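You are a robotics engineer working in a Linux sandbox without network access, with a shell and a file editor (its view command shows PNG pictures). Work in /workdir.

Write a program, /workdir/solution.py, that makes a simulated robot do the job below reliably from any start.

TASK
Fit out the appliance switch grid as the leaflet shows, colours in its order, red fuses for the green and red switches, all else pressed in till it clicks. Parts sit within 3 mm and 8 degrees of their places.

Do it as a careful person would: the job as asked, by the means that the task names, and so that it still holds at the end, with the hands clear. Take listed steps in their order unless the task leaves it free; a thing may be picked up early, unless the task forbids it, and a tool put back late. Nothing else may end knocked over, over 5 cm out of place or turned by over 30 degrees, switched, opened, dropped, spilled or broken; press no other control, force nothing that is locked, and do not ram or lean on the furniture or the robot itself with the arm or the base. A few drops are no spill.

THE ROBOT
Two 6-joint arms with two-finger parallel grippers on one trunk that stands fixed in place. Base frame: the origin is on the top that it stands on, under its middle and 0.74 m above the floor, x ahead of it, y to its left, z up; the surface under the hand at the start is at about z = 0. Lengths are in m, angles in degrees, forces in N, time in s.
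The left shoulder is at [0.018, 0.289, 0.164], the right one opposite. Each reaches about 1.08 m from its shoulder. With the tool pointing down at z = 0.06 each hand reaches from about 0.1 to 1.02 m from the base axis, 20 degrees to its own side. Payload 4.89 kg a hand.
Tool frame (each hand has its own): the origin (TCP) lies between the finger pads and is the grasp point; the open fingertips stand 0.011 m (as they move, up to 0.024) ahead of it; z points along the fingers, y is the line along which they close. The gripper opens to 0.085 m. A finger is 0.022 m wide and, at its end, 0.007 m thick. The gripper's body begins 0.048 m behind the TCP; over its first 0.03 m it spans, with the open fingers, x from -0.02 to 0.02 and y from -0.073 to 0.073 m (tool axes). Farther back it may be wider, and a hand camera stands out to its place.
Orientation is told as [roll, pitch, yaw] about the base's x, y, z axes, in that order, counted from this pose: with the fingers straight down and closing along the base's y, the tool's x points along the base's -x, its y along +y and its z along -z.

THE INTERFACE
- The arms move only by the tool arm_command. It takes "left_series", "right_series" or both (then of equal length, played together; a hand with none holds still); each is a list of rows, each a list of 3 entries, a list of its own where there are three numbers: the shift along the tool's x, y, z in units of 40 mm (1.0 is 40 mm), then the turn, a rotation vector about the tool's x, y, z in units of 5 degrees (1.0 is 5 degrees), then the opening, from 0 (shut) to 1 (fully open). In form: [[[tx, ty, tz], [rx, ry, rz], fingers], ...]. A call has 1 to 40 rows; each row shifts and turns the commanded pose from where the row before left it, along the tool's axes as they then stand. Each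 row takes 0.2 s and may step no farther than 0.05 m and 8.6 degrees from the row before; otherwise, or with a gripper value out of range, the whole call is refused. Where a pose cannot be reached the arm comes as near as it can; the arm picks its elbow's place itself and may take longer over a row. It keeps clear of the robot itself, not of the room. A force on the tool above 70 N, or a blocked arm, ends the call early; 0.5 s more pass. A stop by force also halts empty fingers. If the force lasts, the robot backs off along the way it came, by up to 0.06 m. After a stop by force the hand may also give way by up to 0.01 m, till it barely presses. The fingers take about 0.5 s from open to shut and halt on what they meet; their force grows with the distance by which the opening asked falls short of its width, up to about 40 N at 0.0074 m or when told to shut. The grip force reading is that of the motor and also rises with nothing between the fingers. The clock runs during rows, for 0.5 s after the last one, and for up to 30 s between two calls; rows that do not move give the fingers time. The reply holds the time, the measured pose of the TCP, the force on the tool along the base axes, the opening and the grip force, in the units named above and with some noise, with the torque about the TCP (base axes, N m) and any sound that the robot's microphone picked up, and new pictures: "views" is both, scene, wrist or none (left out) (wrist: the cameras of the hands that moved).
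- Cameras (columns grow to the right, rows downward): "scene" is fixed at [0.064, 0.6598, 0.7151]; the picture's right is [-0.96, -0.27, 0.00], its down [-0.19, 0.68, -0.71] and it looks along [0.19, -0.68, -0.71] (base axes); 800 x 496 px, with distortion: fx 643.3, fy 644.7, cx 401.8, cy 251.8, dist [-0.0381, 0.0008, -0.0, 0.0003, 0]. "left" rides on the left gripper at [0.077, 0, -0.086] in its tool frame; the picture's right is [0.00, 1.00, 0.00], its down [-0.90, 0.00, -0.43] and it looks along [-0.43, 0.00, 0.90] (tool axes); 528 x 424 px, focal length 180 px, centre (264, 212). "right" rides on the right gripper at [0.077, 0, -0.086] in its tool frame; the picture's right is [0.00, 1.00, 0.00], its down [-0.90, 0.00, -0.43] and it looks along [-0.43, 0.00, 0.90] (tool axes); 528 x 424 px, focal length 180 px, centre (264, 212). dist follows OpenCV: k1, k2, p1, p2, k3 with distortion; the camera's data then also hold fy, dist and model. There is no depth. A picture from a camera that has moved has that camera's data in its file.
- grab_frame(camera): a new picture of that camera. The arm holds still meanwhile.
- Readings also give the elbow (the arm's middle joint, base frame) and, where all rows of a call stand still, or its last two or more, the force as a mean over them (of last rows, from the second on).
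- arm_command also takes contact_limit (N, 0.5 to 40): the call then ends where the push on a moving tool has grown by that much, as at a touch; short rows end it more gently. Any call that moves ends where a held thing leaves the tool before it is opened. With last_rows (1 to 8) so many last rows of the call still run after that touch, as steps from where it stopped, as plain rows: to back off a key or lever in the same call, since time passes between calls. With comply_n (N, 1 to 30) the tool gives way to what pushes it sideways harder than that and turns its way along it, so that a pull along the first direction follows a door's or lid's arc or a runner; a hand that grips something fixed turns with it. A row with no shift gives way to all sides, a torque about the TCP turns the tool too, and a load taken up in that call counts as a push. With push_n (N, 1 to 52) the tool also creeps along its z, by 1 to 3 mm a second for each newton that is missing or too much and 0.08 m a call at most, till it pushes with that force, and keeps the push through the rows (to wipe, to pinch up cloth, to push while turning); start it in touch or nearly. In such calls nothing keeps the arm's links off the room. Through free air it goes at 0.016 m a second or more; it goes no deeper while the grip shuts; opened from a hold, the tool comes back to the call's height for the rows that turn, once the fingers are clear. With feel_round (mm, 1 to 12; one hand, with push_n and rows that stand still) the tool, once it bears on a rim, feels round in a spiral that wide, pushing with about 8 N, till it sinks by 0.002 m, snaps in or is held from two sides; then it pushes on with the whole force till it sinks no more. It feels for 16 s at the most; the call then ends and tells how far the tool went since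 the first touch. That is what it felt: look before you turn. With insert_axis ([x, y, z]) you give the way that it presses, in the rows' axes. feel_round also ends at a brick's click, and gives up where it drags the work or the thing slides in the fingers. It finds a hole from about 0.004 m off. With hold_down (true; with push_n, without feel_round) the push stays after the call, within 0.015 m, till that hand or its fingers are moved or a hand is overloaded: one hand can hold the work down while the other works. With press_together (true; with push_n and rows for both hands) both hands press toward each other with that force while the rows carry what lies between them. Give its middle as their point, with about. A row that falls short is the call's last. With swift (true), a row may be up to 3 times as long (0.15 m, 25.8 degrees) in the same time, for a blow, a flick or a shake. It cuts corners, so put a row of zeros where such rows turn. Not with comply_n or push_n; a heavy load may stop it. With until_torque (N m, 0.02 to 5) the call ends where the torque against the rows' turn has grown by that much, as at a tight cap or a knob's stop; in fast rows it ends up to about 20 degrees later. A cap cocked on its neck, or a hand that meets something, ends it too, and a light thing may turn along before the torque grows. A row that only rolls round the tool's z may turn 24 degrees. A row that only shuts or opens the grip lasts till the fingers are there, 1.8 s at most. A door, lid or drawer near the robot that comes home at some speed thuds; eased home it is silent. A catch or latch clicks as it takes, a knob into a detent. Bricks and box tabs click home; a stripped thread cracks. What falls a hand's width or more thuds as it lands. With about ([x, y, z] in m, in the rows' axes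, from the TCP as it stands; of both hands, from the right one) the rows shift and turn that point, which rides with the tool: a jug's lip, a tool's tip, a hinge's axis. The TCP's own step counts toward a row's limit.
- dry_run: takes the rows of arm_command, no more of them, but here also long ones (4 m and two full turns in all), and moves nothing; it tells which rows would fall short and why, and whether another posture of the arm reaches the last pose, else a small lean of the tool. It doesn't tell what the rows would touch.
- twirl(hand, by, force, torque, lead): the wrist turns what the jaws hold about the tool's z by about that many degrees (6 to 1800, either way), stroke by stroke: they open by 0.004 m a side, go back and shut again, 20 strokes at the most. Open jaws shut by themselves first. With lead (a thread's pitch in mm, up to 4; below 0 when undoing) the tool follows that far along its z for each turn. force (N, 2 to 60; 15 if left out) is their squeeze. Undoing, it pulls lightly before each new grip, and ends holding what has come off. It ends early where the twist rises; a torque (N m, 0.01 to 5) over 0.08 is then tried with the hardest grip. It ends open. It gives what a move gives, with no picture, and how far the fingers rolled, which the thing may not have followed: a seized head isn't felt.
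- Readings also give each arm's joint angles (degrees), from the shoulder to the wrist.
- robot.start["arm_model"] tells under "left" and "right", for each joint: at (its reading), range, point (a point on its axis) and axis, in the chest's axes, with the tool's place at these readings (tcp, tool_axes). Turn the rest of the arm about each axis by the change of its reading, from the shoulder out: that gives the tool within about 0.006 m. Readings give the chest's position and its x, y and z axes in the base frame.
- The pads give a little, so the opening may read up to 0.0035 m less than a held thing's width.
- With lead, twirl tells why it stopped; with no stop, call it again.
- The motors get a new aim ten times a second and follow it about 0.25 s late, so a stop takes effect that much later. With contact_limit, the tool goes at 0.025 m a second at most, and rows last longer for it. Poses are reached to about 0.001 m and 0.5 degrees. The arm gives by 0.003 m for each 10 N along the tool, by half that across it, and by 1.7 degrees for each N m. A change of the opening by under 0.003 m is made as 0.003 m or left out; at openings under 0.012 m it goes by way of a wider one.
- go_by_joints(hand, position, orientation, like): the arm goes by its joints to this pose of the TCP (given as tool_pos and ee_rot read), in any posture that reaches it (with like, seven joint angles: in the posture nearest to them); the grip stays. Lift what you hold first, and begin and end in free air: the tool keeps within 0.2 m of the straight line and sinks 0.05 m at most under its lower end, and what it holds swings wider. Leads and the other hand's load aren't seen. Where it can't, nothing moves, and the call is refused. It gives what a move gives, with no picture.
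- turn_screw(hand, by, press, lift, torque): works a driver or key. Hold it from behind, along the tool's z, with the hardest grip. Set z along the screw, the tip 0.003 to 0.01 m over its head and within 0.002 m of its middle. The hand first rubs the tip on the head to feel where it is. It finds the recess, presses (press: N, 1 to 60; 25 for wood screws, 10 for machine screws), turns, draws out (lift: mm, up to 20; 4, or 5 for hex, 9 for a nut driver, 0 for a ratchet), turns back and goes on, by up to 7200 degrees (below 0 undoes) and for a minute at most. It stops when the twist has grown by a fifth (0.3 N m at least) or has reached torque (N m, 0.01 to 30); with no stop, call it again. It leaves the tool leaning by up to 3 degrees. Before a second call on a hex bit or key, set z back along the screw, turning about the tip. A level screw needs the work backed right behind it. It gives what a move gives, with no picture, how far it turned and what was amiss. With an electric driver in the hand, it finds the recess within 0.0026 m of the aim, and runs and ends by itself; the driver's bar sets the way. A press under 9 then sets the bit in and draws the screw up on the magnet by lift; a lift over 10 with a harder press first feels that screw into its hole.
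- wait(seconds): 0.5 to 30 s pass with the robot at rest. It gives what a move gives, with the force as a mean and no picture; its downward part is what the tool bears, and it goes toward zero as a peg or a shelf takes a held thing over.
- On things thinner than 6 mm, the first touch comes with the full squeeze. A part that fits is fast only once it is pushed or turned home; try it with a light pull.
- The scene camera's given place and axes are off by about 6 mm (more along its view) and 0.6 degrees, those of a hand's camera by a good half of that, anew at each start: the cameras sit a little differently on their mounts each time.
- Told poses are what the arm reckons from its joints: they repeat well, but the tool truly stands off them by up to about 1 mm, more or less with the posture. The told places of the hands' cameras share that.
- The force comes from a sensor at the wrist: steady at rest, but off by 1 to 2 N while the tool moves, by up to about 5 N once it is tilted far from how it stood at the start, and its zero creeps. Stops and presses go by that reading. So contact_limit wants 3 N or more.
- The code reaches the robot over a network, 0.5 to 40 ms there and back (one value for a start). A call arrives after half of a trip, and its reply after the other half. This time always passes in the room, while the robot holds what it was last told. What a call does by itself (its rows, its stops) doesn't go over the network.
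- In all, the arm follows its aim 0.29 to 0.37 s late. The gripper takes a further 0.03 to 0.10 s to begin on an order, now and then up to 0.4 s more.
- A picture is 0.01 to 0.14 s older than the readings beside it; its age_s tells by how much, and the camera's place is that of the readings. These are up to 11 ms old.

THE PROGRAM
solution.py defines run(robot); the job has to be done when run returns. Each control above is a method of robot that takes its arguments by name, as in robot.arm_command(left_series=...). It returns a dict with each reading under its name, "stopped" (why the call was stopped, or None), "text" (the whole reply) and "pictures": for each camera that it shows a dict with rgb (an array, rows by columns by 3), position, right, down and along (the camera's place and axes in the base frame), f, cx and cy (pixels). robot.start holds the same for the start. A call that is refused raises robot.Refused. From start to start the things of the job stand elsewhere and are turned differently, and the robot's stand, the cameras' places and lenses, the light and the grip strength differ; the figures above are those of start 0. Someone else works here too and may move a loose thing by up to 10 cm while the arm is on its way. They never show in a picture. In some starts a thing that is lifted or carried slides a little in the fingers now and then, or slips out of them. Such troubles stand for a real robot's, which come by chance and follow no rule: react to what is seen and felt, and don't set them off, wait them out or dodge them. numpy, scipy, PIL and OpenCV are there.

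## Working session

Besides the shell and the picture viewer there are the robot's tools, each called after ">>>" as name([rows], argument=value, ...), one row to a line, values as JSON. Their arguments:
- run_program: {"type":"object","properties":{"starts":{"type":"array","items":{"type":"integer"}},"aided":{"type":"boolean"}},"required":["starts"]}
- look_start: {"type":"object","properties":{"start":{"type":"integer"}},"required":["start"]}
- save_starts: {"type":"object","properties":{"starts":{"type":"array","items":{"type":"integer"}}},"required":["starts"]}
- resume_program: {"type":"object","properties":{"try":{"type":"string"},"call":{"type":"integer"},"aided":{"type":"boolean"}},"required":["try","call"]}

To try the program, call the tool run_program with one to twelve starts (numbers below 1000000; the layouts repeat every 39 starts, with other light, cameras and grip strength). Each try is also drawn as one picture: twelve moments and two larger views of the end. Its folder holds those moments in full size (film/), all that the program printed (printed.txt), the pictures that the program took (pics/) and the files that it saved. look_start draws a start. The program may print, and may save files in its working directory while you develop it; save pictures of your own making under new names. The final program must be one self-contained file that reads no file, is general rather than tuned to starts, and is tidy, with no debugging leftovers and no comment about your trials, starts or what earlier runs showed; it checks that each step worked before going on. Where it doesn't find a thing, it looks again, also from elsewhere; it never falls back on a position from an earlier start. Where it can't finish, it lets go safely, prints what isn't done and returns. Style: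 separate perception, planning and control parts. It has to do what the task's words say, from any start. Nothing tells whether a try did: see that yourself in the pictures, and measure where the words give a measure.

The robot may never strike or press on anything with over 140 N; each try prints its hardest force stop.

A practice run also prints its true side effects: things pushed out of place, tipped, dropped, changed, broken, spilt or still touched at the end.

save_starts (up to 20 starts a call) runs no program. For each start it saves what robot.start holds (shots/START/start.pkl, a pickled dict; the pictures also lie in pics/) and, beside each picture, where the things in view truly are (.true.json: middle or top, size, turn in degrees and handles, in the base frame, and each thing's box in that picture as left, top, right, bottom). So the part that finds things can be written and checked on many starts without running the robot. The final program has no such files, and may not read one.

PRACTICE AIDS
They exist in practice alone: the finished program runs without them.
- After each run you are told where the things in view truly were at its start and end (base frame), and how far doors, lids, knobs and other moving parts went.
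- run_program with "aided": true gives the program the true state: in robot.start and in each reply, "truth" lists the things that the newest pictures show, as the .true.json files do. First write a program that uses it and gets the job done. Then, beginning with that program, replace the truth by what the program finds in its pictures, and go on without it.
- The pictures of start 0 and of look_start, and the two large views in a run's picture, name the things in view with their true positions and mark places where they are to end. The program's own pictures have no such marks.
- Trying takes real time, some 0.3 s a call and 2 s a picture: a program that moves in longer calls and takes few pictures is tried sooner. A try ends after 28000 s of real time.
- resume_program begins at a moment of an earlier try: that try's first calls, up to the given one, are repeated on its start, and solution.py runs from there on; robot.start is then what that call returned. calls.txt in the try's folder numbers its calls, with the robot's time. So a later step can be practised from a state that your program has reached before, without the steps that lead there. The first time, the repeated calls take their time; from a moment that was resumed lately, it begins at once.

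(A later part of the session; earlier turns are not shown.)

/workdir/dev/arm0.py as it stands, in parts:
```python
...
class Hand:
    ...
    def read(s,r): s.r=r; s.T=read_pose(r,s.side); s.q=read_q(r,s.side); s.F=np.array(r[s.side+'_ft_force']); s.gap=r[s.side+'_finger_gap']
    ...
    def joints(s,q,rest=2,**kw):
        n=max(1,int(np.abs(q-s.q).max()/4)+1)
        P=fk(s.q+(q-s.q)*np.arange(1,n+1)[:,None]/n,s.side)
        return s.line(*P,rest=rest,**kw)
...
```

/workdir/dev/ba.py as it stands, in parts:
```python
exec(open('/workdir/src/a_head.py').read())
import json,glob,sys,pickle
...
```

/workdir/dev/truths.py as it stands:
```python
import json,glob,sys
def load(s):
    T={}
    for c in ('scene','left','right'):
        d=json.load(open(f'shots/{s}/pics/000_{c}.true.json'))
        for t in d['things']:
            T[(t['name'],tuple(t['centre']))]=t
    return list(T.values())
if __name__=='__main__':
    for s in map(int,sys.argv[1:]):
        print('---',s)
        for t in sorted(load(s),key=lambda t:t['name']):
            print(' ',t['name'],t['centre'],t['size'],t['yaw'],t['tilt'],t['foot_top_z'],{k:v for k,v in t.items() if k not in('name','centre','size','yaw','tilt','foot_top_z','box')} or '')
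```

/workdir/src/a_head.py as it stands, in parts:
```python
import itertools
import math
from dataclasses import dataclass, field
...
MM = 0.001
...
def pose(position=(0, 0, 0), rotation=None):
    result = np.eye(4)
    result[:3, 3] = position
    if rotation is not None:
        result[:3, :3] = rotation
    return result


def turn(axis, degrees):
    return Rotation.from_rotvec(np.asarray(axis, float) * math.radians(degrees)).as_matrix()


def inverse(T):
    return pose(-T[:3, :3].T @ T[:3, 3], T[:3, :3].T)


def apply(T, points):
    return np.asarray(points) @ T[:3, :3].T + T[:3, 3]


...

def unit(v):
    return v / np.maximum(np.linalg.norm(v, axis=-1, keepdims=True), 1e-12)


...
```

View /workdir/view/a.png

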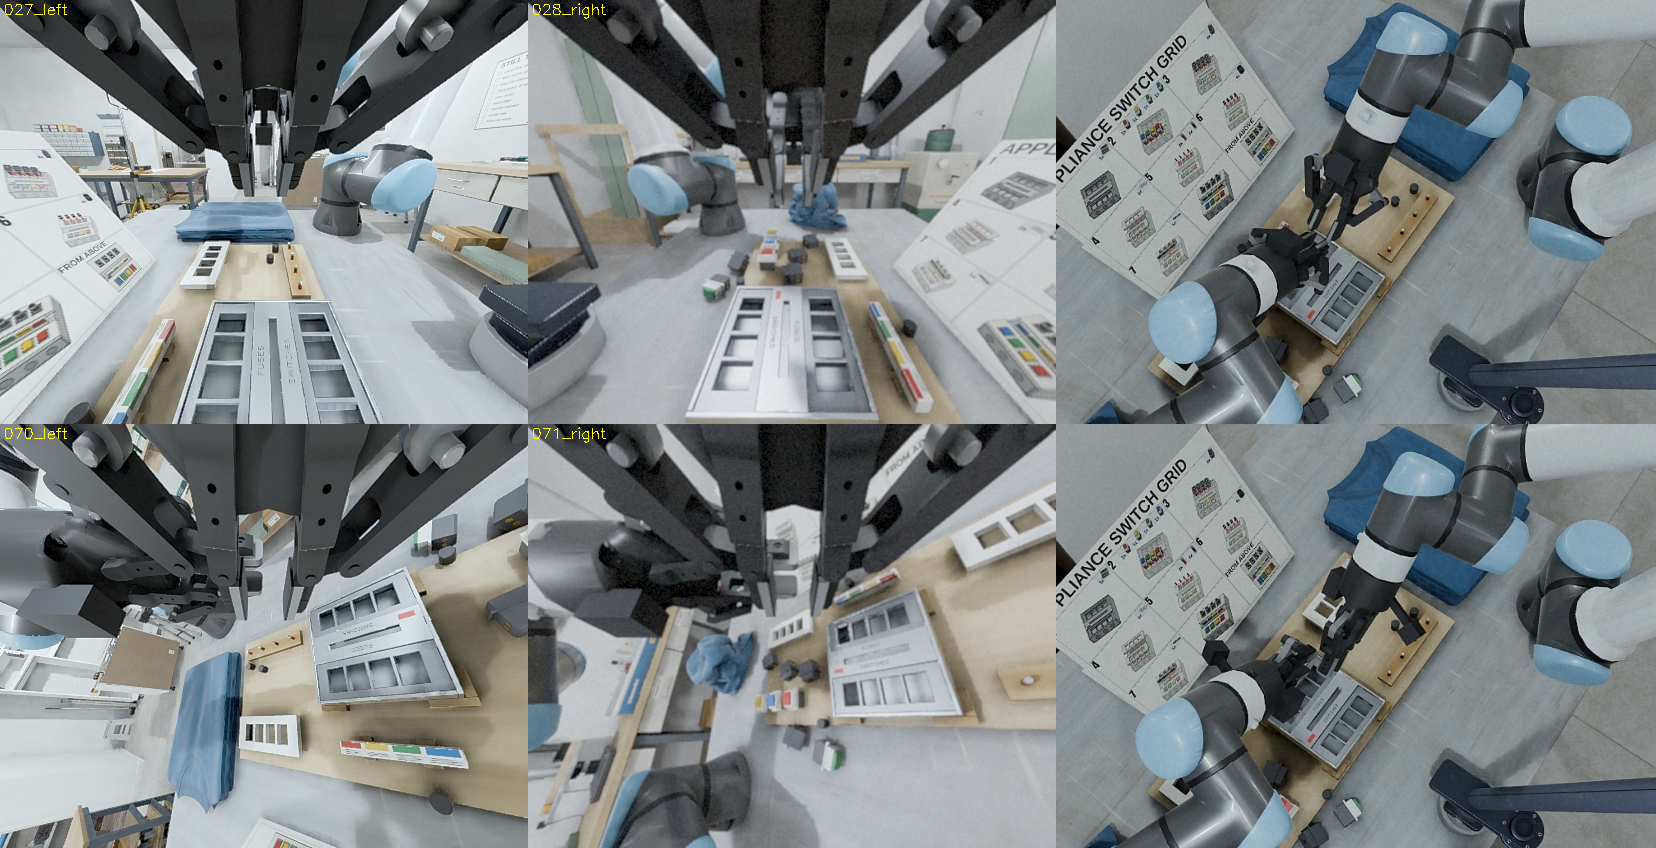

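```bash
cd /workdir; cat > src/b_robot.py <<'EOF'
# ----------------------------------------------------------------------------
# The robot's build: kinematics, and balls that fill out its links and hands
# ----------------------------------------------------------------------------

SIDES = ("left", "right")
MIRROR = {"left": np.array([1.0, 1.0, 1.0]), "right": np.array([1.0, -1.0, 1.0])}
SHOULDER = np.array([0.06, 0.42, 0.164])
UPPER_ARM, FOREARM, WRIST_OFFSET, WRIST_LINK, TOOL_LENGTH = 0.425, 0.392, 0.134, 0.1, 0.242
JOINT_RANGE = np.array([[-70, 85], [-88, 100], [12, 161], [-60, 265], [18, 162], [-170, 170]])
PARKED = np.array([45.0, -40.0, 90.0, 50.0, 90.0, 0.0])
FULL_GAP = 0.085
CAMERA_PLACE = np.array([0.077, 0.0, -0.086])
CAMERA_MOUNT = pose(CAMERA_PLACE, turn(Y, -25.5) @ turn(Z, 90))

# Per link: its radius and the number of balls along it.
LINK_BALLS = ((0.075, 2), (0.06, 3), (0.06, 4), (0.05, 11), (0.06, 4),
              (0.042, 12), (0.042, 5), (0.042, 5), (0.042, 6))
LINK_OF_BALL = np.repeat(np.arange(len(LINK_BALLS)), [count for _, count in LINK_BALLS])
LINK_RADII = np.array([radius for radius, _ in LINK_BALLS])[LINK_OF_BALL]
FOREARM_LINK = 5


def fingertip(gap):
    """How far the fingertips stand ahead of the TCP at this opening."""
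    return math.sqrt(0.0571 ** 2 - (gap / 2 - 0.005) ** 2) - 0.032


def forward(side, joints):
    """Tool poses and the centres of the link balls for rows of joint angles."""
    q1, q2, q3, q4, q5, q6 = np.radians(np.atleast_2d(joints).T)[..., None]
    out = np.cos(q1) * X - np.sin(q1) * Y
    across = np.cross(out, Z)
    shoulder = SHOULDER + 0 * out
    elbow = shoulder + UPPER_ARM * (np.sin(q2) * out + np.cos(q2) * Z)
    wrist1 = elbow + FOREARM * (np.sin(q2 + q3) * out + np.cos(q2 + q3) * Z)
    wrist2 = wrist1 + WRIST_OFFSET * across
    link = np.cos(q2 + q3 - q4) * out - np.sin(q2 + q3 - q4) * Z
    wrist3 = wrist2 + WRIST_LINK * link
    ahead = np.sin(q5) * np.cross(across, link) * -1 + np.cos(q5) * across
    x_axis = np.sin(q6) * np.cross(ahead, link) - np.cos(q6) * link
    flip = MIRROR[side]
    tools = np.tile(np.eye(4), (len(out), 1, 1))
    tools[:, :3, 0], tools[:, :3, 2] = x_axis * flip, ahead * flip
    tools[:, :3, 1] = np.cross(tools[:, :3, 2], tools[:, :3, 0])
    tools[:, :3, 3] = (wrist3 + TOOL_LENGTH * ahead) * flip
    ends = ((shoulder - 0.13 * Z, shoulder - 0.1 * Z), (shoulder - 0.06 * Z, shoulder + 0.02 * Z),
            (shoulder + 0.04 * across, shoulder + 0.16 * across),
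            (shoulder + 0.138 * across, elbow + 0.138 * across), (elbow + 0.02 * across, elbow + 0.16 * across),
            (elbow + 0.007 * across, wrist1 + 0.007 * across), (wrist1 - 0.013 * across, wrist2),
            (wrist2 - 0.02 * link, wrist3), (wrist3 - 0.02 * ahead, wrist3 + 0.14 * ahead))
    balls = [np.linspace(a, b, count, axis=1) for (a, b), (_, count) in zip(ends, LINK_BALLS)]
    return tools, np.concatenate(balls, axis=1) * flip


def joints_for(side, tools):
    """Joint angles for tool poses, with the elbow up; NaN where there are none."""
    tools = np.reshape(tools, (-1, 4, 4))
    x_axis, ahead, place = (tools[:, :3, column] * MIRROR[side] for column in (0, 2, 3))
    wrist = place - TOOL_LENGTH * ahead - SHOULDER
    radius = np.hypot(wrist[:, 0], wrist[:, 1])
    with np.errstate(invalid="ignore"):
        q1 = np.arctan2(-wrist[:, 1], wrist[:, 0]) - np.arcsin(WRIST_OFFSET / radius)
        out = np.outer(np.cos(q1), X) - np.outer(np.sin(q1), Y)
        q5 = np.arccos(dot(ahead, np.cross(out, Z)))
        slope = np.arctan2(-dot(ahead, out), -ahead[:, 2])
        link = np.cos(slope)[:, None] * out - np.outer(np.sin(slope), Z)
        reach, height = dot(wrist - WRIST_LINK * link, out), wrist[:, 2] - WRIST_LINK * link[:, 2]
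        q3 = np.arccos((reach ** 2 + height ** 2 - UPPER_ARM ** 2 - FOREARM ** 2) / (2 * UPPER_ARM * FOREARM))
    q2 = np.arctan2(reach, height) - np.arctan2(FOREARM * np.sin(q3), UPPER_ARM + FOREARM * np.cos(q3))
    q6 = np.arctan2(dot(x_axis, np.cross(ahead, link)), -dot(x_axis, link))
    return np.degrees(np.stack([q1, q2, q3, q2 + q3 - slope, q5, q6], axis=1))


def comfortable(joints):
    """Whether postures keep off the joints' limits and off the singular postures."""
    _, q2, q3, q4, _, _ = np.radians(joints.T)
    reach = UPPER_ARM * np.sin(q2) + FOREARM * np.sin(q2 + q3) + WRIST_LINK * np.cos(q2 + q3 - q4)
    return np.all((joints > JOINT_RANGE[:, 0]) & (joints < JOINT_RANGE[:, 1]), axis=1) & (reach > 0.07)


@functools.lru_cache(maxsize=None)
def hand_balls(gap_mm):
    """Rows of x, y, z and radius in the tool's frame: fingers first, the camera last."""
    inner, tip = gap_mm / 2, fingertip(gap_mm * MM) / MM
    crank = math.asin((42.5 - inner) / 57.1 + 0.0) - 0.12
    knuckle, heel = np.array([inner + 7.5, tip - 44.5]), np.array([inner + 25.5, tip - 51])
    driver = np.array([30.6 + 31.7 * math.cos(crank), -83.5 + 31.7 * math.sin(crank)])
    half = [(x, inner + y, tip - 1, 1.0) for x in (-10, 10) for y in (1, 6)]
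    for back, radius in ((3.5, 3.5), (8.5, 3.8), (14, 4.4), (20, 5.2), (27, 6.0), (34, 7.0)):
        half += [(x, inner + radius, tip - back, radius) for x in np.linspace(radius - 11, 11 - radius, 4 - (radius > 5))]
    for start, end, width, radius in ((knuckle, heel, 14, 7.5), (heel, driver, 14, 7.5), (driver, (30, -83), 14, 8.0),
                                      (knuckle, (13, -77), 20, 7.0)):
        for y, z in np.linspace(start, end, 5):
            half += [(x, y, z, radius) for x in np.linspace(radius - width, width - radius, round(width / 7))]
    half += [(0, 18, -70, 20.0), (14, 18, -88, 22.0), (-14, 18, -88, 22.0)]
    half = np.array(half)
    housing = [apply(CAMERA_MOUNT, np.array([x, y, -12]) * MM) / MM for x in (-11, 11) for y in (-11, 11)]
    rest = [(45, 0, -112, 18.0)] + [(*centre, 17.0) for centre in housing]
    return np.vstack([half, half * (1, -1, 1, 1), rest]) * MM


CAMERA_BALLS = 5
EOF
python3 - <<'EOF'
import re
s=open('/workdir/src/a_head.py').read()
s=s.replace("import itertools\n","import functools\nimport itertools\n")
s=s.replace("def unit(v):","def dot(a, b):\n    return (a * b).sum(axis=-1)\n\n\ndef unit(v):")
open('/workdir/src/a_head.py','w').write(s)
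EOF
cat > dev/ovh.py <<'EOF'
exec(open('/workdir/src/a_head.py').read()); exec(open('/workdir/src/b_robot.py').read())
import json,glob
old={}; exec(open('/workdir/src/a_head.py').read()+open('/workdir/dev/arm0.py').read(),old)
q=np.array([[20,10,100,80,70,30.],[45,-40,90,50,90,0]])
for s in SIDES:
    print(np.abs(forward(s,q)[0]-old['fk'](q,s)).max(), np.abs(joints_for(s,forward(s,q)[0])-q).max())
print(CAMERA_MOUNT.round(3), len(hand_balls(30)))
def load(f):
    d=json.load(open(f[:-4]+'.json')); R=np.array([d['right'],d['down'],d['along']]).T
    U,_,V=np.linalg.svd(R)
    return cv2.imread(f),pose(d['position'],U@V),d
cal={'left':[1.44,3.22,0.53,-0.18,-0.25,0.01],'right':[0.33,-0.45,-1.02,-0.25,0.21,0.12]}
def C(s): p=np.array(cal[s]); return pose(p[:3]*MM,Rotation.from_rotvec(p[3:],degrees=True).as_matrix())
ims=[]
for fl,fr,gl,gr in (('027_left','028_right',16,24),('044_left','045_right',26,24)):
    P={'left':load(f'runs/013_start14/pics/{fl}.png'),'right':load(f'runs/013_start14/pics/{fr}.png')}
    for s in SIDES:
        im,T,d=P[s]; S=2
        im=cv2.resize((255*(im/255.)**0.5).astype(np.uint8),None,fx=S,fy=S,interpolation=cv2.INTER_CUBIC)
        u,v=np.meshgrid((np.arange(528*S)+.5)/S,(np.arange(424*S)+.5)/S); ray=unit(np.stack([(u-264)/180.2,(v-212)/180.2,u*0+1],-1)).astype(np.float32)
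        for o,g,col in (('left',gl,(0,255,0)),('right',gr,(0,0,255))):
            b=hand_balls(g); 
            if o==s: b=b[:-5]
            c=apply(inverse(T@C(s))@P[o][1]@inverse(CAMERA_MOUNT),b[:,:3])
            m=np.zeros(u.shape,bool)
            for ci,r in zip(c,b[:,3]): m|= ray@ci.astype(np.float32)>math.sqrt(max(ci@ci-r*r,0))
            im[cv2.morphologyEx(m.astype(np.uint8),cv2.MORPH_GRADIENT,np.ones((2,2)))>0]=col
        ims.append(im[::-1,::-1][:560])
cv2.imwrite('view/a.png',cv2.resize(np.vstack([np.hstack(ims[:2]),np.hstack(ims[2:])]),None,fx=0.85,fy=0.85,interpolation=cv2.INTER_AREA))
print(P['left'][2])
EOF
python3 dev/ovh.py
```

```text
0.0 1.4210854715202004e-14
0.0 1.4210854715202004e-14
[[ 0.    -0.903 -0.431  0.077]
 [ 1.     0.     0.     0.   ]
 [ 0.    -0.431  0.903 -0.086]
 [ 0.     0.     0.     1.   ]] 151
{'position': [0.4072, 0.0733, 0.2957], 'right': [-0.0003, -0.7109, 0.7033], 'down': [-0.9027, 0.3028, 0.3059], 'along': [-0.4304, -0.6347, -0.6418], 'f': 180.2, 'cx': 264.0, 'cy': 212.0, 'age_s': 0.017}
```

View /workdir/view/a.png

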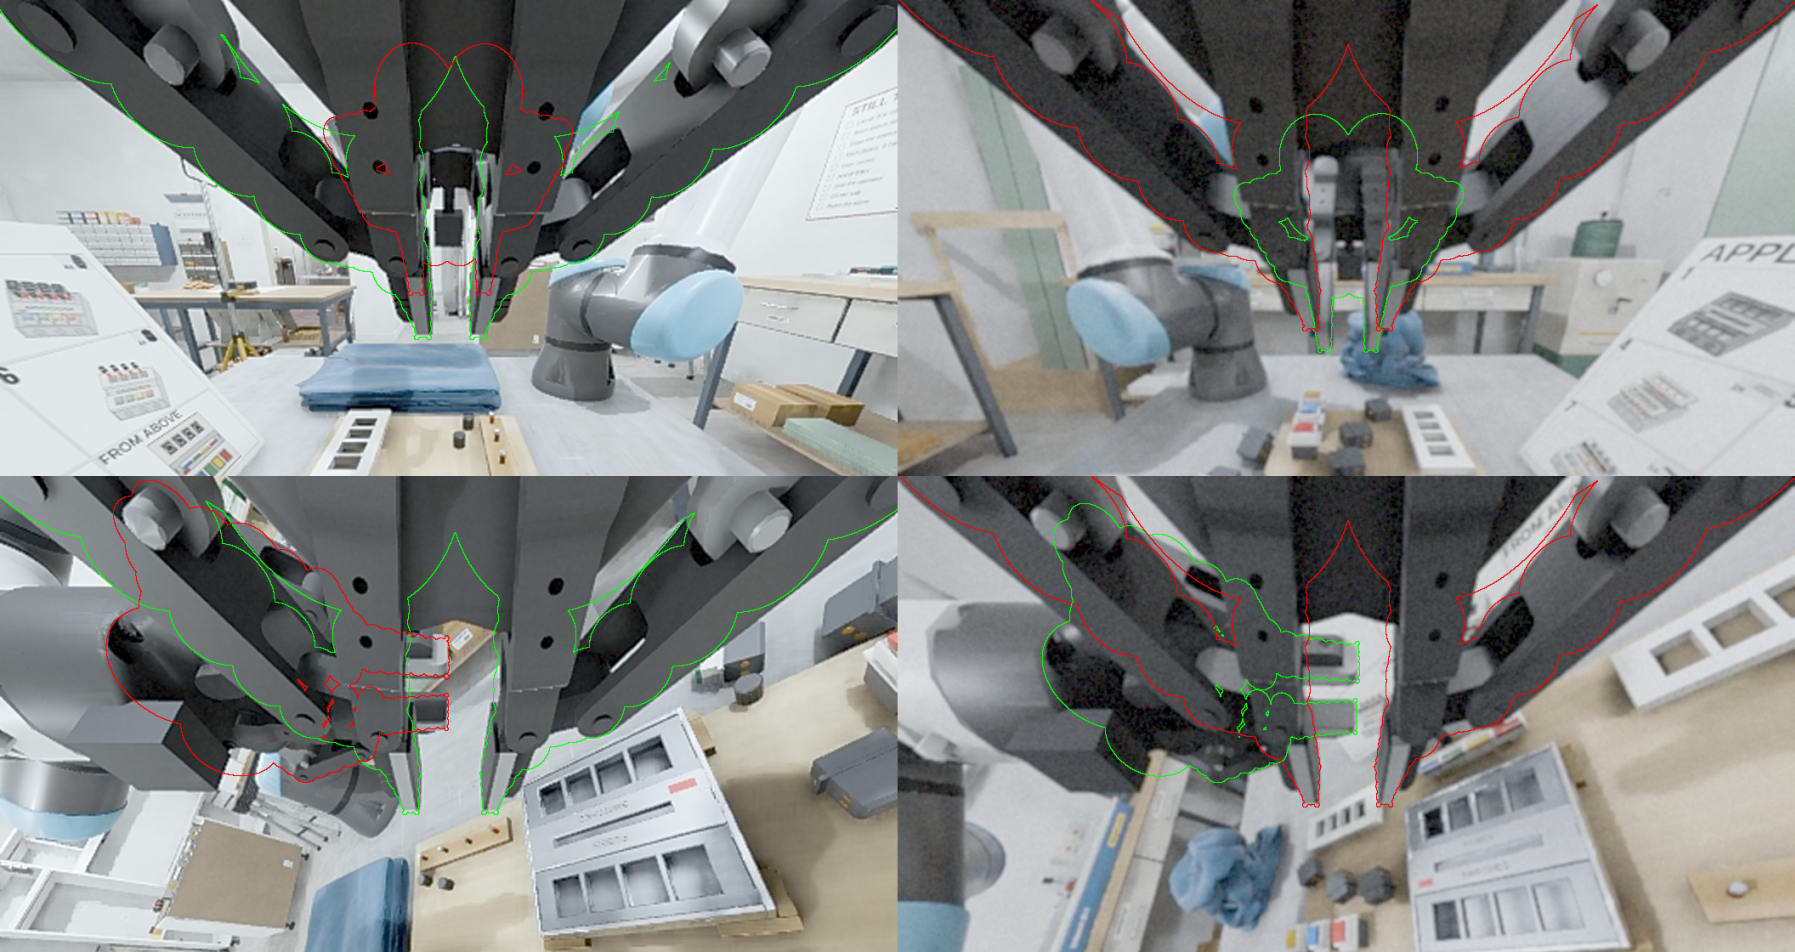

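```bash
cd /workdir; python3 - <<'EOF'
import cv2,numpy as np
ims=[]
for f in ('044_left','057_left','070_left'):
    im=cv2.imread(f'runs/013_start14/pics/{f}.png'); im=(255*(im/255.)**0.5).astype(np.uint8)
    c=cv2.resize(im[160:340,368:528],None,fx=3.5,fy=3.5,interpolation=cv2.INTER_CUBIC)
    for u in range(380,528,20):
        for v in range(160,340,20): cv2.drawMarker(c,(int((u-368)*3.5),int((v-160)*3.5)),(0,255,0),0,5)
        cv2.putText(c,str(u),(int((u-368)*3.5)-12,12),0,0.4,(0,0,255),1)
    for v in range(180,340,20): cv2.putText(c,str(v),(0,int((v-160)*3.5)+4),0,0.4,(0,0,255),1)
    ims.append(c)
a=np.hstack(ims)
s=[cv2.resize(cv2.imread(f'runs/013_start14/pics/{f}_scene.png')[110:330,200:480],None,fx=2,fy=2,interpolation=cv2.INTER_CUBIC) for f in ('029','046','072')]
s=(255*(np.hstack(s)/255.)**0.5).astype(np.uint8)
cv2.imwrite('view/a.png',np.vstack([a,s]))
EOF
```

```text
(no output)
```

View /workdir/view/a.png

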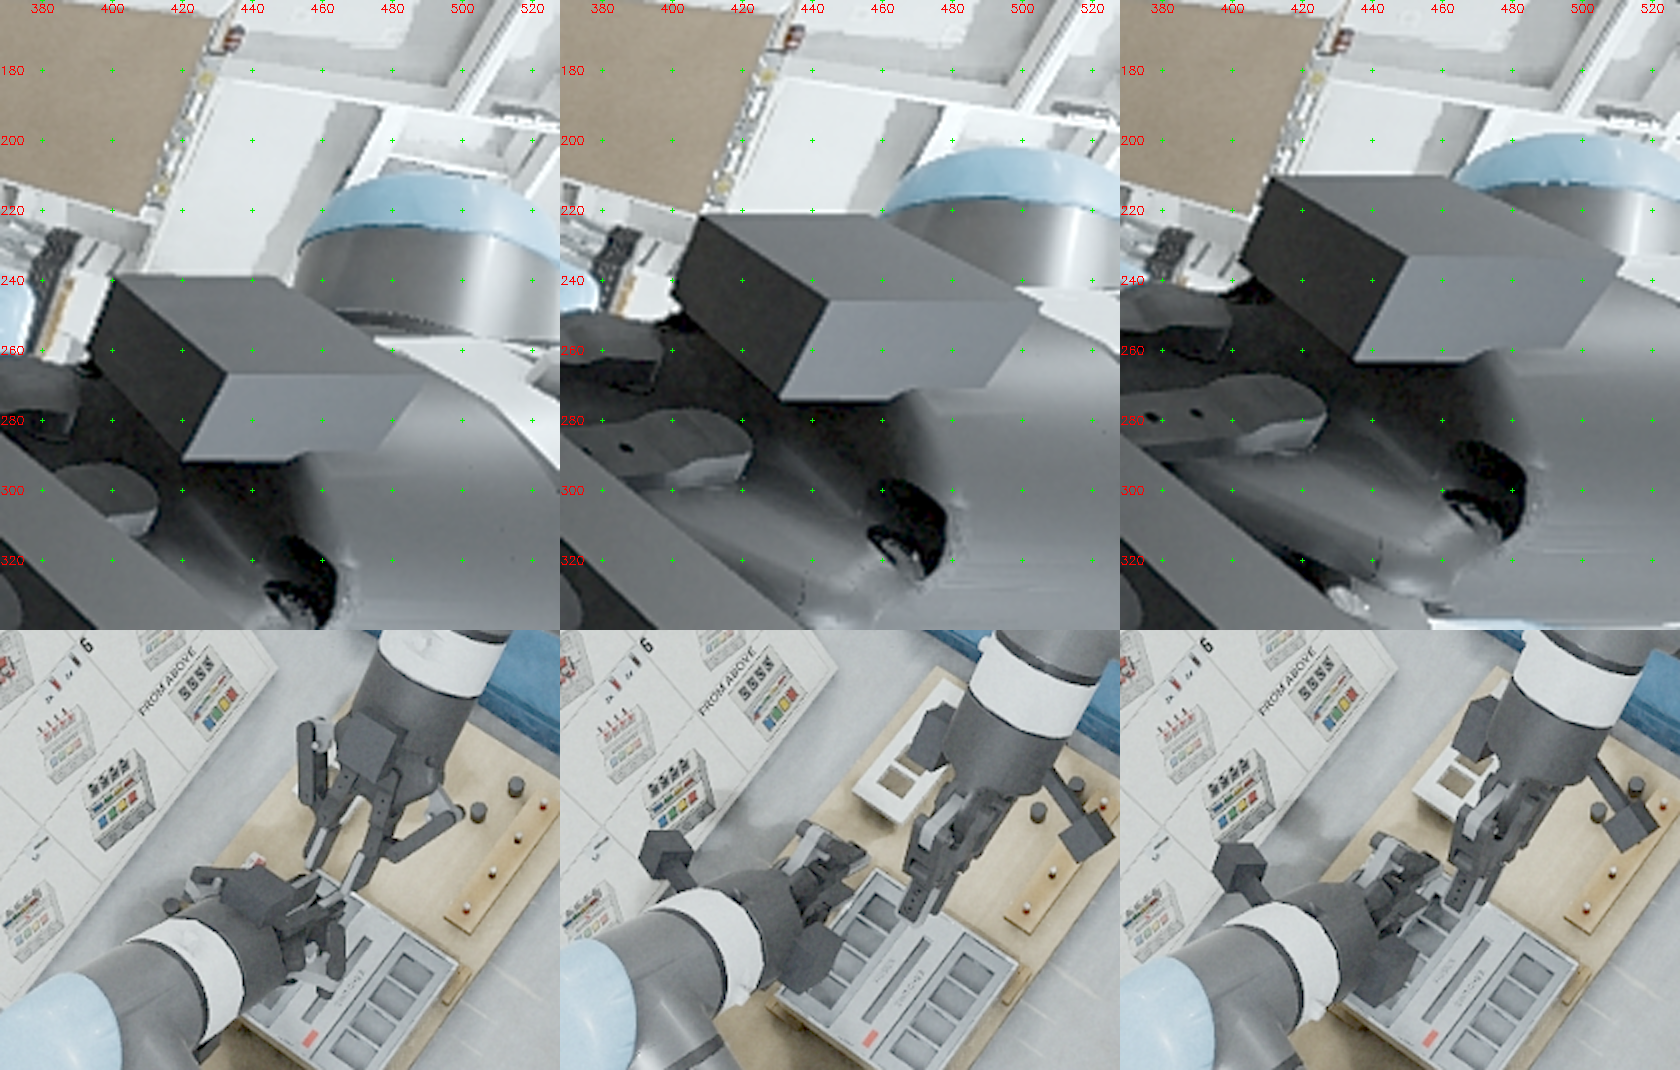

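```bash
cd /workdir; cat > /tmp/t.py <<'EOF'
exec(open('/workdir/dev/ovh.py').read().split("ims=[]")[0])
pts={'044':[(400.5,238.5),(447.5,239),(489,267),(432.5,267),(420.5,291.5),(394,260)],'057':[(408.5,221),(457,221.5),(505,246.5),(445,246),(431,274.5),(400,244)],'070':[(411,210),(460,210),(511.5,234),(450,233),(435.5,263),(402,234)]}
for k in range(6):
    A=np.zeros((3,3));b=np.zeros(3)
    for f,uv in pts.items():
        TL=load(f'runs/013_start14/pics/{f}_left.png')[1]@C('left'); TR=load(f'runs/013_start14/pics/{int(f)+1:03d}_right.png')[1]@inverse(CAMERA_MOUNT)
        T=inverse(TR)@TL; d=T[:3,:3]@unit(np.array([(uv[k][0]-264)/180.2,(uv[k][1]-212)/180.2,1])); M=np.eye(3)-np.outer(d,d); A+=M;b+=M@T[:3,3]
    print((np.linalg.solve(A,b)*1000).round(1))
ims=[]
for f,fl,fr,gl,gr in (('029','027','028',16,24),('046','044','045',26,24)):
    im,T,d=load(f'runs/013_start14/pics/{f}_scene.png'); S=3
    im=cv2.resize((255*(im/255.)**0.5).astype(np.uint8),None,fx=S,fy=S,interpolation=cv2.INTER_CUBIC)
    for s,g,gap in (('left',fl,gl),('right',fr,gr)):
        TT=load(f'runs/013_start14/pics/{g}_{s}.png')[1]@inverse(CAMERA_MOUNT); b=hand_balls(gap)
        lb=forward(s,joints_for(s,TT))[1][0]
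        c=apply(inverse(T),np.vstack([apply(TT,b[:,:3]),lb])); m=np.zeros(im.shape[:2],np.uint8)
        for ci,r in zip(c,np.r_[b[:,3],LINK_RADII]):
            xy=ci[:2]/ci[2]; xy=xy*(1+d['dist'][0]*(xy@xy))
            cv2.circle(m,(int((xy[0]*d['f']+d['cx'])*S),int((xy[1]*d['f']+d['cy'])*S)),int(r/ci[2]*d['f']*S),1,-1)
        im[cv2.morphologyEx(m,cv2.MORPH_GRADIENT,np.ones((2,2)))>0]=(0,255,0)
    ims.append(im[0:1200,500:1500])
cv2.imwrite('view/a.png',cv2.resize(np.hstack(ims),None,fx=0.8,fy=0.8,interpolation=cv2.INTER_AREA))
EOF
python3 /tmp/t.py
```

```text
0.0 1.4210854715202004e-14
0.0 1.4210854715202004e-14
[[ 0.    -0.903 -0.431  0.077]
 [ 1.     0.     0.     0.   ]
 [ 0.    -0.431  0.903 -0.086]
 [ 0.     0.     0.     1.   ]] 151
[-50.6 -17.7 -86.2]
[ -50.8  -17.1 -122.6]
[ -49.9   13.9 -122.9]
[-51.6  15.9 -83.9]
[-28.   14.8 -85.9]
[-30.2 -16.  -85.4]
```

View /workdir/view/a.png

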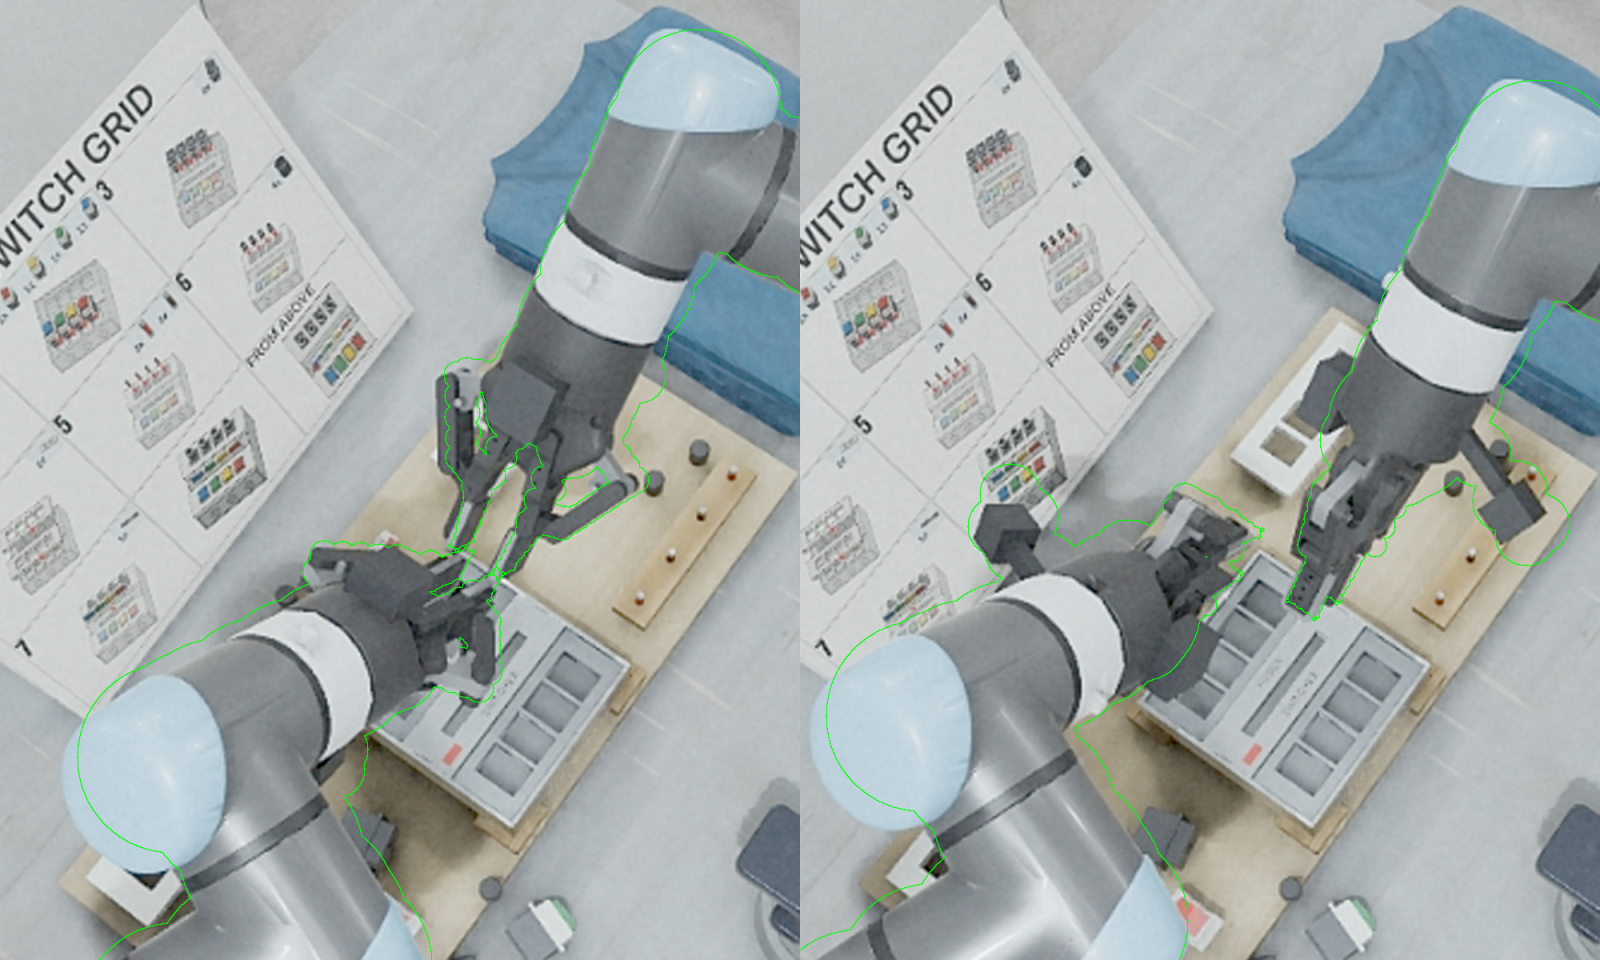

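```bash
cd /workdir; python3 - <<'EOF'
s=open('src/b_robot.py').read()
a=s.index("@functools.lru_cache"); 
s=s[:a]+'''@functools.lru_cache(maxsize=None)
def hand_balls(gap_mm):
    """Rows of x, y, z and radius in the tool's frame; the last two are the camera and its stalk."""
    inner, tip = gap_mm / 2, fingertip(gap_mm * MM) / MM
    crank = math.asin((42.5 - inner) / 57.1) - 0.12
    knuckle, heel = (inner + 7.5, tip - 44.5), (inner + 25.5, tip - 51)
    driver = (30.6 + 31.7 * math.cos(crank), -83.5 + 31.7 * math.sin(crank))
    half = [(x, inner + y, tip - 1, 1.0) for x in (-10, 10) for y in (1, 6)]
    for back, radius, count in ((3.5, 3.5, 4), (8.5, 3.8, 4), (14, 4.4, 4), (20, 5.2, 3), (27, 6, 3), (34, 7, 2)):
        half += [(x, inner + radius, tip - back, radius) for x in np.linspace(radius - 11, 11 - radius, count)]
    for start, end, width, count in ((knuckle, heel, 7, 2), (heel, driver, 7, 2), (driver, (30, -83), 7, 2),
                                     (knuckle, (13, -77), 13, 3)):
        for y, z in np.linspace(start, end, 5):
            half += [(x, y, z, 7.5) for x in np.linspace(-width, width, count)]
    half += [(0, 18, -70, 20), (14, 18, -88, 22), (-14, 18, -88, 22), (-40, 7, -94, 15), (-40, 7, -114, 15)]
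    middle = [(-8, 0, -66, 19), (8, 0, -66, 19), (52, 0, -108, 16), (82, 0, -96, 23)]
    return np.vstack([half, np.array(half) * (1, -1, 1, 1), middle]) * MM


'''
s=s.replace("ahead = np.sin(q5) * np.cross(across, link) * -1 + np.cos(q5) * across","ahead = np.sin(q5) * np.cross(link, across) + np.cos(q5) * across")
s=s.replace("(wrist3 - 0.02 * ahead, wrist3 + 0.14 * ahead)","(wrist3 - 0.028 * ahead, wrist3 + 0.14 * ahead)").replace("(wrist2 - 0.02 * link, wrist3)","(wrist2 - 0.028 * link, wrist3)")
open('src/b_robot.py','w').write(s)
EOF
python3 - <<'EOF'
import pickle,numpy as np
for s in range(0,40,3):
    d=pickle.load(open(f'/workdir/shots/{s}/start.pkl','rb'))
    print(s,d['left_tool_pos'],d['left_ee_rot'],d['right_tool_pos'],d['right_ee_rot'])
print(d.keys()); print({k:(v if k!='rgb' else v.shape) for k,v in d['pictures']['scene'].items()}); print({k:(v if k!='rgb' else v.shape) for k,v in d['pictures']['left'].items()})
EOF
cat dev/layout.py | head -30; grep -h "would fall\|in reach" runs/00[678]*/printed.txt | head -3
```

```text
0 [0.5467, 0.1236, 0.2988] [0.0, 0.0, -0.1] [0.6065, -0.4328, 0.3141] [0.1, -0.1, 0.0]
3 [0.5244, 0.1987, 0.288] [0.0, 0.0, -0.1] [0.6229, -0.2897, 0.3121] [0.0, 0.0, 0.0]
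6 [0.4559, 0.5067, 0.3084] [0.0, 0.0, 0.0] [0.653, -0.2822, 0.2719] [0.0, 0.1, -0.1]
9 [0.5281, 0.5026, 0.324] [0.0, 0.0, -0.1] [0.4721, -0.0408, 0.3] [0.1, 0.0, 0.1]
12 [0.6056, 0.2665, 0.2936] [-0.1, 0.0, 0.0] [0.616, -0.1432, 0.2694] [0.0, 0.0, -0.1]
15 [0.4835, 0.2848, 0.3635] [0.0, 0.0, 0.0] [0.5129, -0.2279, 0.3394] [0.0, 0.0, 0.0]
18 [0.5486, 0.3238, 0.3576] [0.0, 0.0, 0.0] [0.536, -0.1656, 0.3185] [0.1, -0.1, -0.1]
21 [0.6054, 0.2097, 0.2714] [0.0, 0.0, 0.0] [0.5166, -0.2186, 0.3371] [0.0, 0.1, 0.0]
24 [0.5372, 0.1622, 0.3583] [0.0, 0.0, 0.0] [0.5151, -0.2227, 0.3172] [0.0, 0.0, -0.1]
27 [0.6227, 0.2468, 0.2931] [0.0, 0.0, -0.1] [0.6338, -0.3886, 0.2674] [-0.1, 0.1, -0.1]
30 [0.5099, 0.4947, 0.3664] [0.0, 0.0, -0.1] [0.4746, 0.0126, 0.3166] [0.0, -0.1, 0.0]
33 [0.5337, 0.3273, 0.2995] [0.0, 0.0, 0.1] [0.5523, -0.0968, 0.3051] [0.3, -0.1, -0.1]
36 [0.4576, 0.4243, 0.2712] [0.0, 0.0, 0.0] [0.6534, -0.2823, 0.2719] [0.0, 0.0, 0.0]
39 [0.5473, 0.1275, 0.2806] [0.0, 0.0, 0.1] [0.6055, -0.4359, 0.2775] [0.0, 0.0, 0.1]
dict_keys(['stopped', 'text', 'clock', 'left_tool_pos', 'left_ee_rot', 'left_ft_force', 'left_ft_torque', 'left_finger_gap', 'left_finger_force', 'left_joint angles', 'left_elbow', 'right_tool_pos', 'right_ee_rot', 'right_ft_force', 'right_ft_torque', 'right_finger_gap', 'right_finger_force', 'right_joint angles', 'right_elbow', 'chest position', 'chest axes', 'pictures', 'arm_model'])
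{'position': array([0.1727, 0.7596, 0.551 ]), 'right': array([-0.9791, -0.2032,  0.    ]), 'down': array([-0.0973,  0.4691, -0.8778]), 'along': array([ 0.1783, -0.8595, -0.4791]), 'f': 620.0, 'cx': 401.8, 'cy': 251.8, 'fy': 621.3, 'dist': array([-0.0381,  0.0008, -0.    ,  0.0003,  0.    ]), 'model': 'radial', 'age_s': 0.033, 'rgb': (496, 800, 3)}
{'position': array([0.4707, 0.1272, 0.3664]), 'right': array([-0.001 ,  1.    , -0.0015]), 'down': array([0.9025, 0.0015, 0.4305]), 'along': array([ 4.305e-01, -9.000e-04, -9.025e-01]), 'f': 180.2, 'cx': 264.0, 'cy': 212.0, 'age_s': 0.017, 'rgb': (424, 528, 3)}
import sys,json,pickle; sys.path.insert(0,'/workdir/dev')
import numpy as np,cv2
from truths import load
ims=[]
A=np.full((700,1100,3),255,np.uint8)
def P(x,y): return (int(600-y*1000),int(650-x*1000))
for s in range(39):
    T=load(s); d=pickle.load(open(f'shots/{s}/start.pkl','rb'))
    f=[t['centre'] for t in T if t['name'].endswith(' fuse')]
    pl=[t['centre'] for t in T if t['name']=='cover plate']
    if pl: b=(max(pl,key=lambda c:c[1])[0]-0.12,max(c[1] for c in pl)-0.2)
    elif f: b=(f[0][0]+0.05,max(c[1] for c in f)+0.125)
    am=d['arm_model']; L=d['pictures']['left']; R=d['pictures']['right']
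    print(s,np.round(b,3),len(T),'base',am['left']['point'][0],am['right']['point'][0],d['chest position'],'f',L['f'],R['f'],L.get('dist'),L['cx'],L['cy'],np.round(d['pictures']['scene']['position'],2),d['left_tool_pos'][2])
    for t in T:
        c=t['centre']; n=t['name']
        col=(0,0,255) if n.endswith('switch') else (0,0,0) if n=='fuse holder' else (255,0,0) if n=='fuse cap' else (0,160,0) if n=='name strip' else (180,180,180)
        cv2.circle(A,P(c[0],c[1]),4,col,-1 if t.get('tilt') else 1)
for y in (0.42,-0.42): cv2.circle(A,P(0.06,y),75,(0,0,0))
for x in np.arange(0,0.7,0.1): cv2.line(A,P(x,-0.5),P(x,0.6),(220,220,220))
for y in np.arange(-0.5,0.6,0.1): cv2.line(A,P(0,y),P(0.65,y),(220,220,220))
cv2.imwrite('view/a.png',A)
(0.35, 0.15, 0.1) [ 23.  -4. 133. 129.  90.  23.] {'stopped': None, 'text': 'every row is in reach', 'every row is in reach': '', 'pictures': {}}
(0.325, 0.095, 0.104) [  7.  -8. 149. 147.  50. -80.] {'stopped': None, 'text': 'every row is in reach', 'every row is in reach': '', 'pictures': {}}
(0.2, 0.25, 0.03) [ 13. -32. 162. 130.  90.  13.] {'stopped': None, 'text': "left hand would fall short: row 1 (row 1: the arm would meet the robot's body; short by 0.034 m and 0.0 degrees; no clear posture reaches the last pose from here; it does with the tool turned by [0.0, 15.0, 0.0] degrees about the base axes)", 'left hand would fall short': "row 1 (row 1: the arm would meet the robot's body; short by 0.034 m and 0.0 degrees; no clear posture reaches the last pose from here; it does with the tool turned by [0.0, 15.0, 0.0] degrees about the base axes)", 'pictures': {}}
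```

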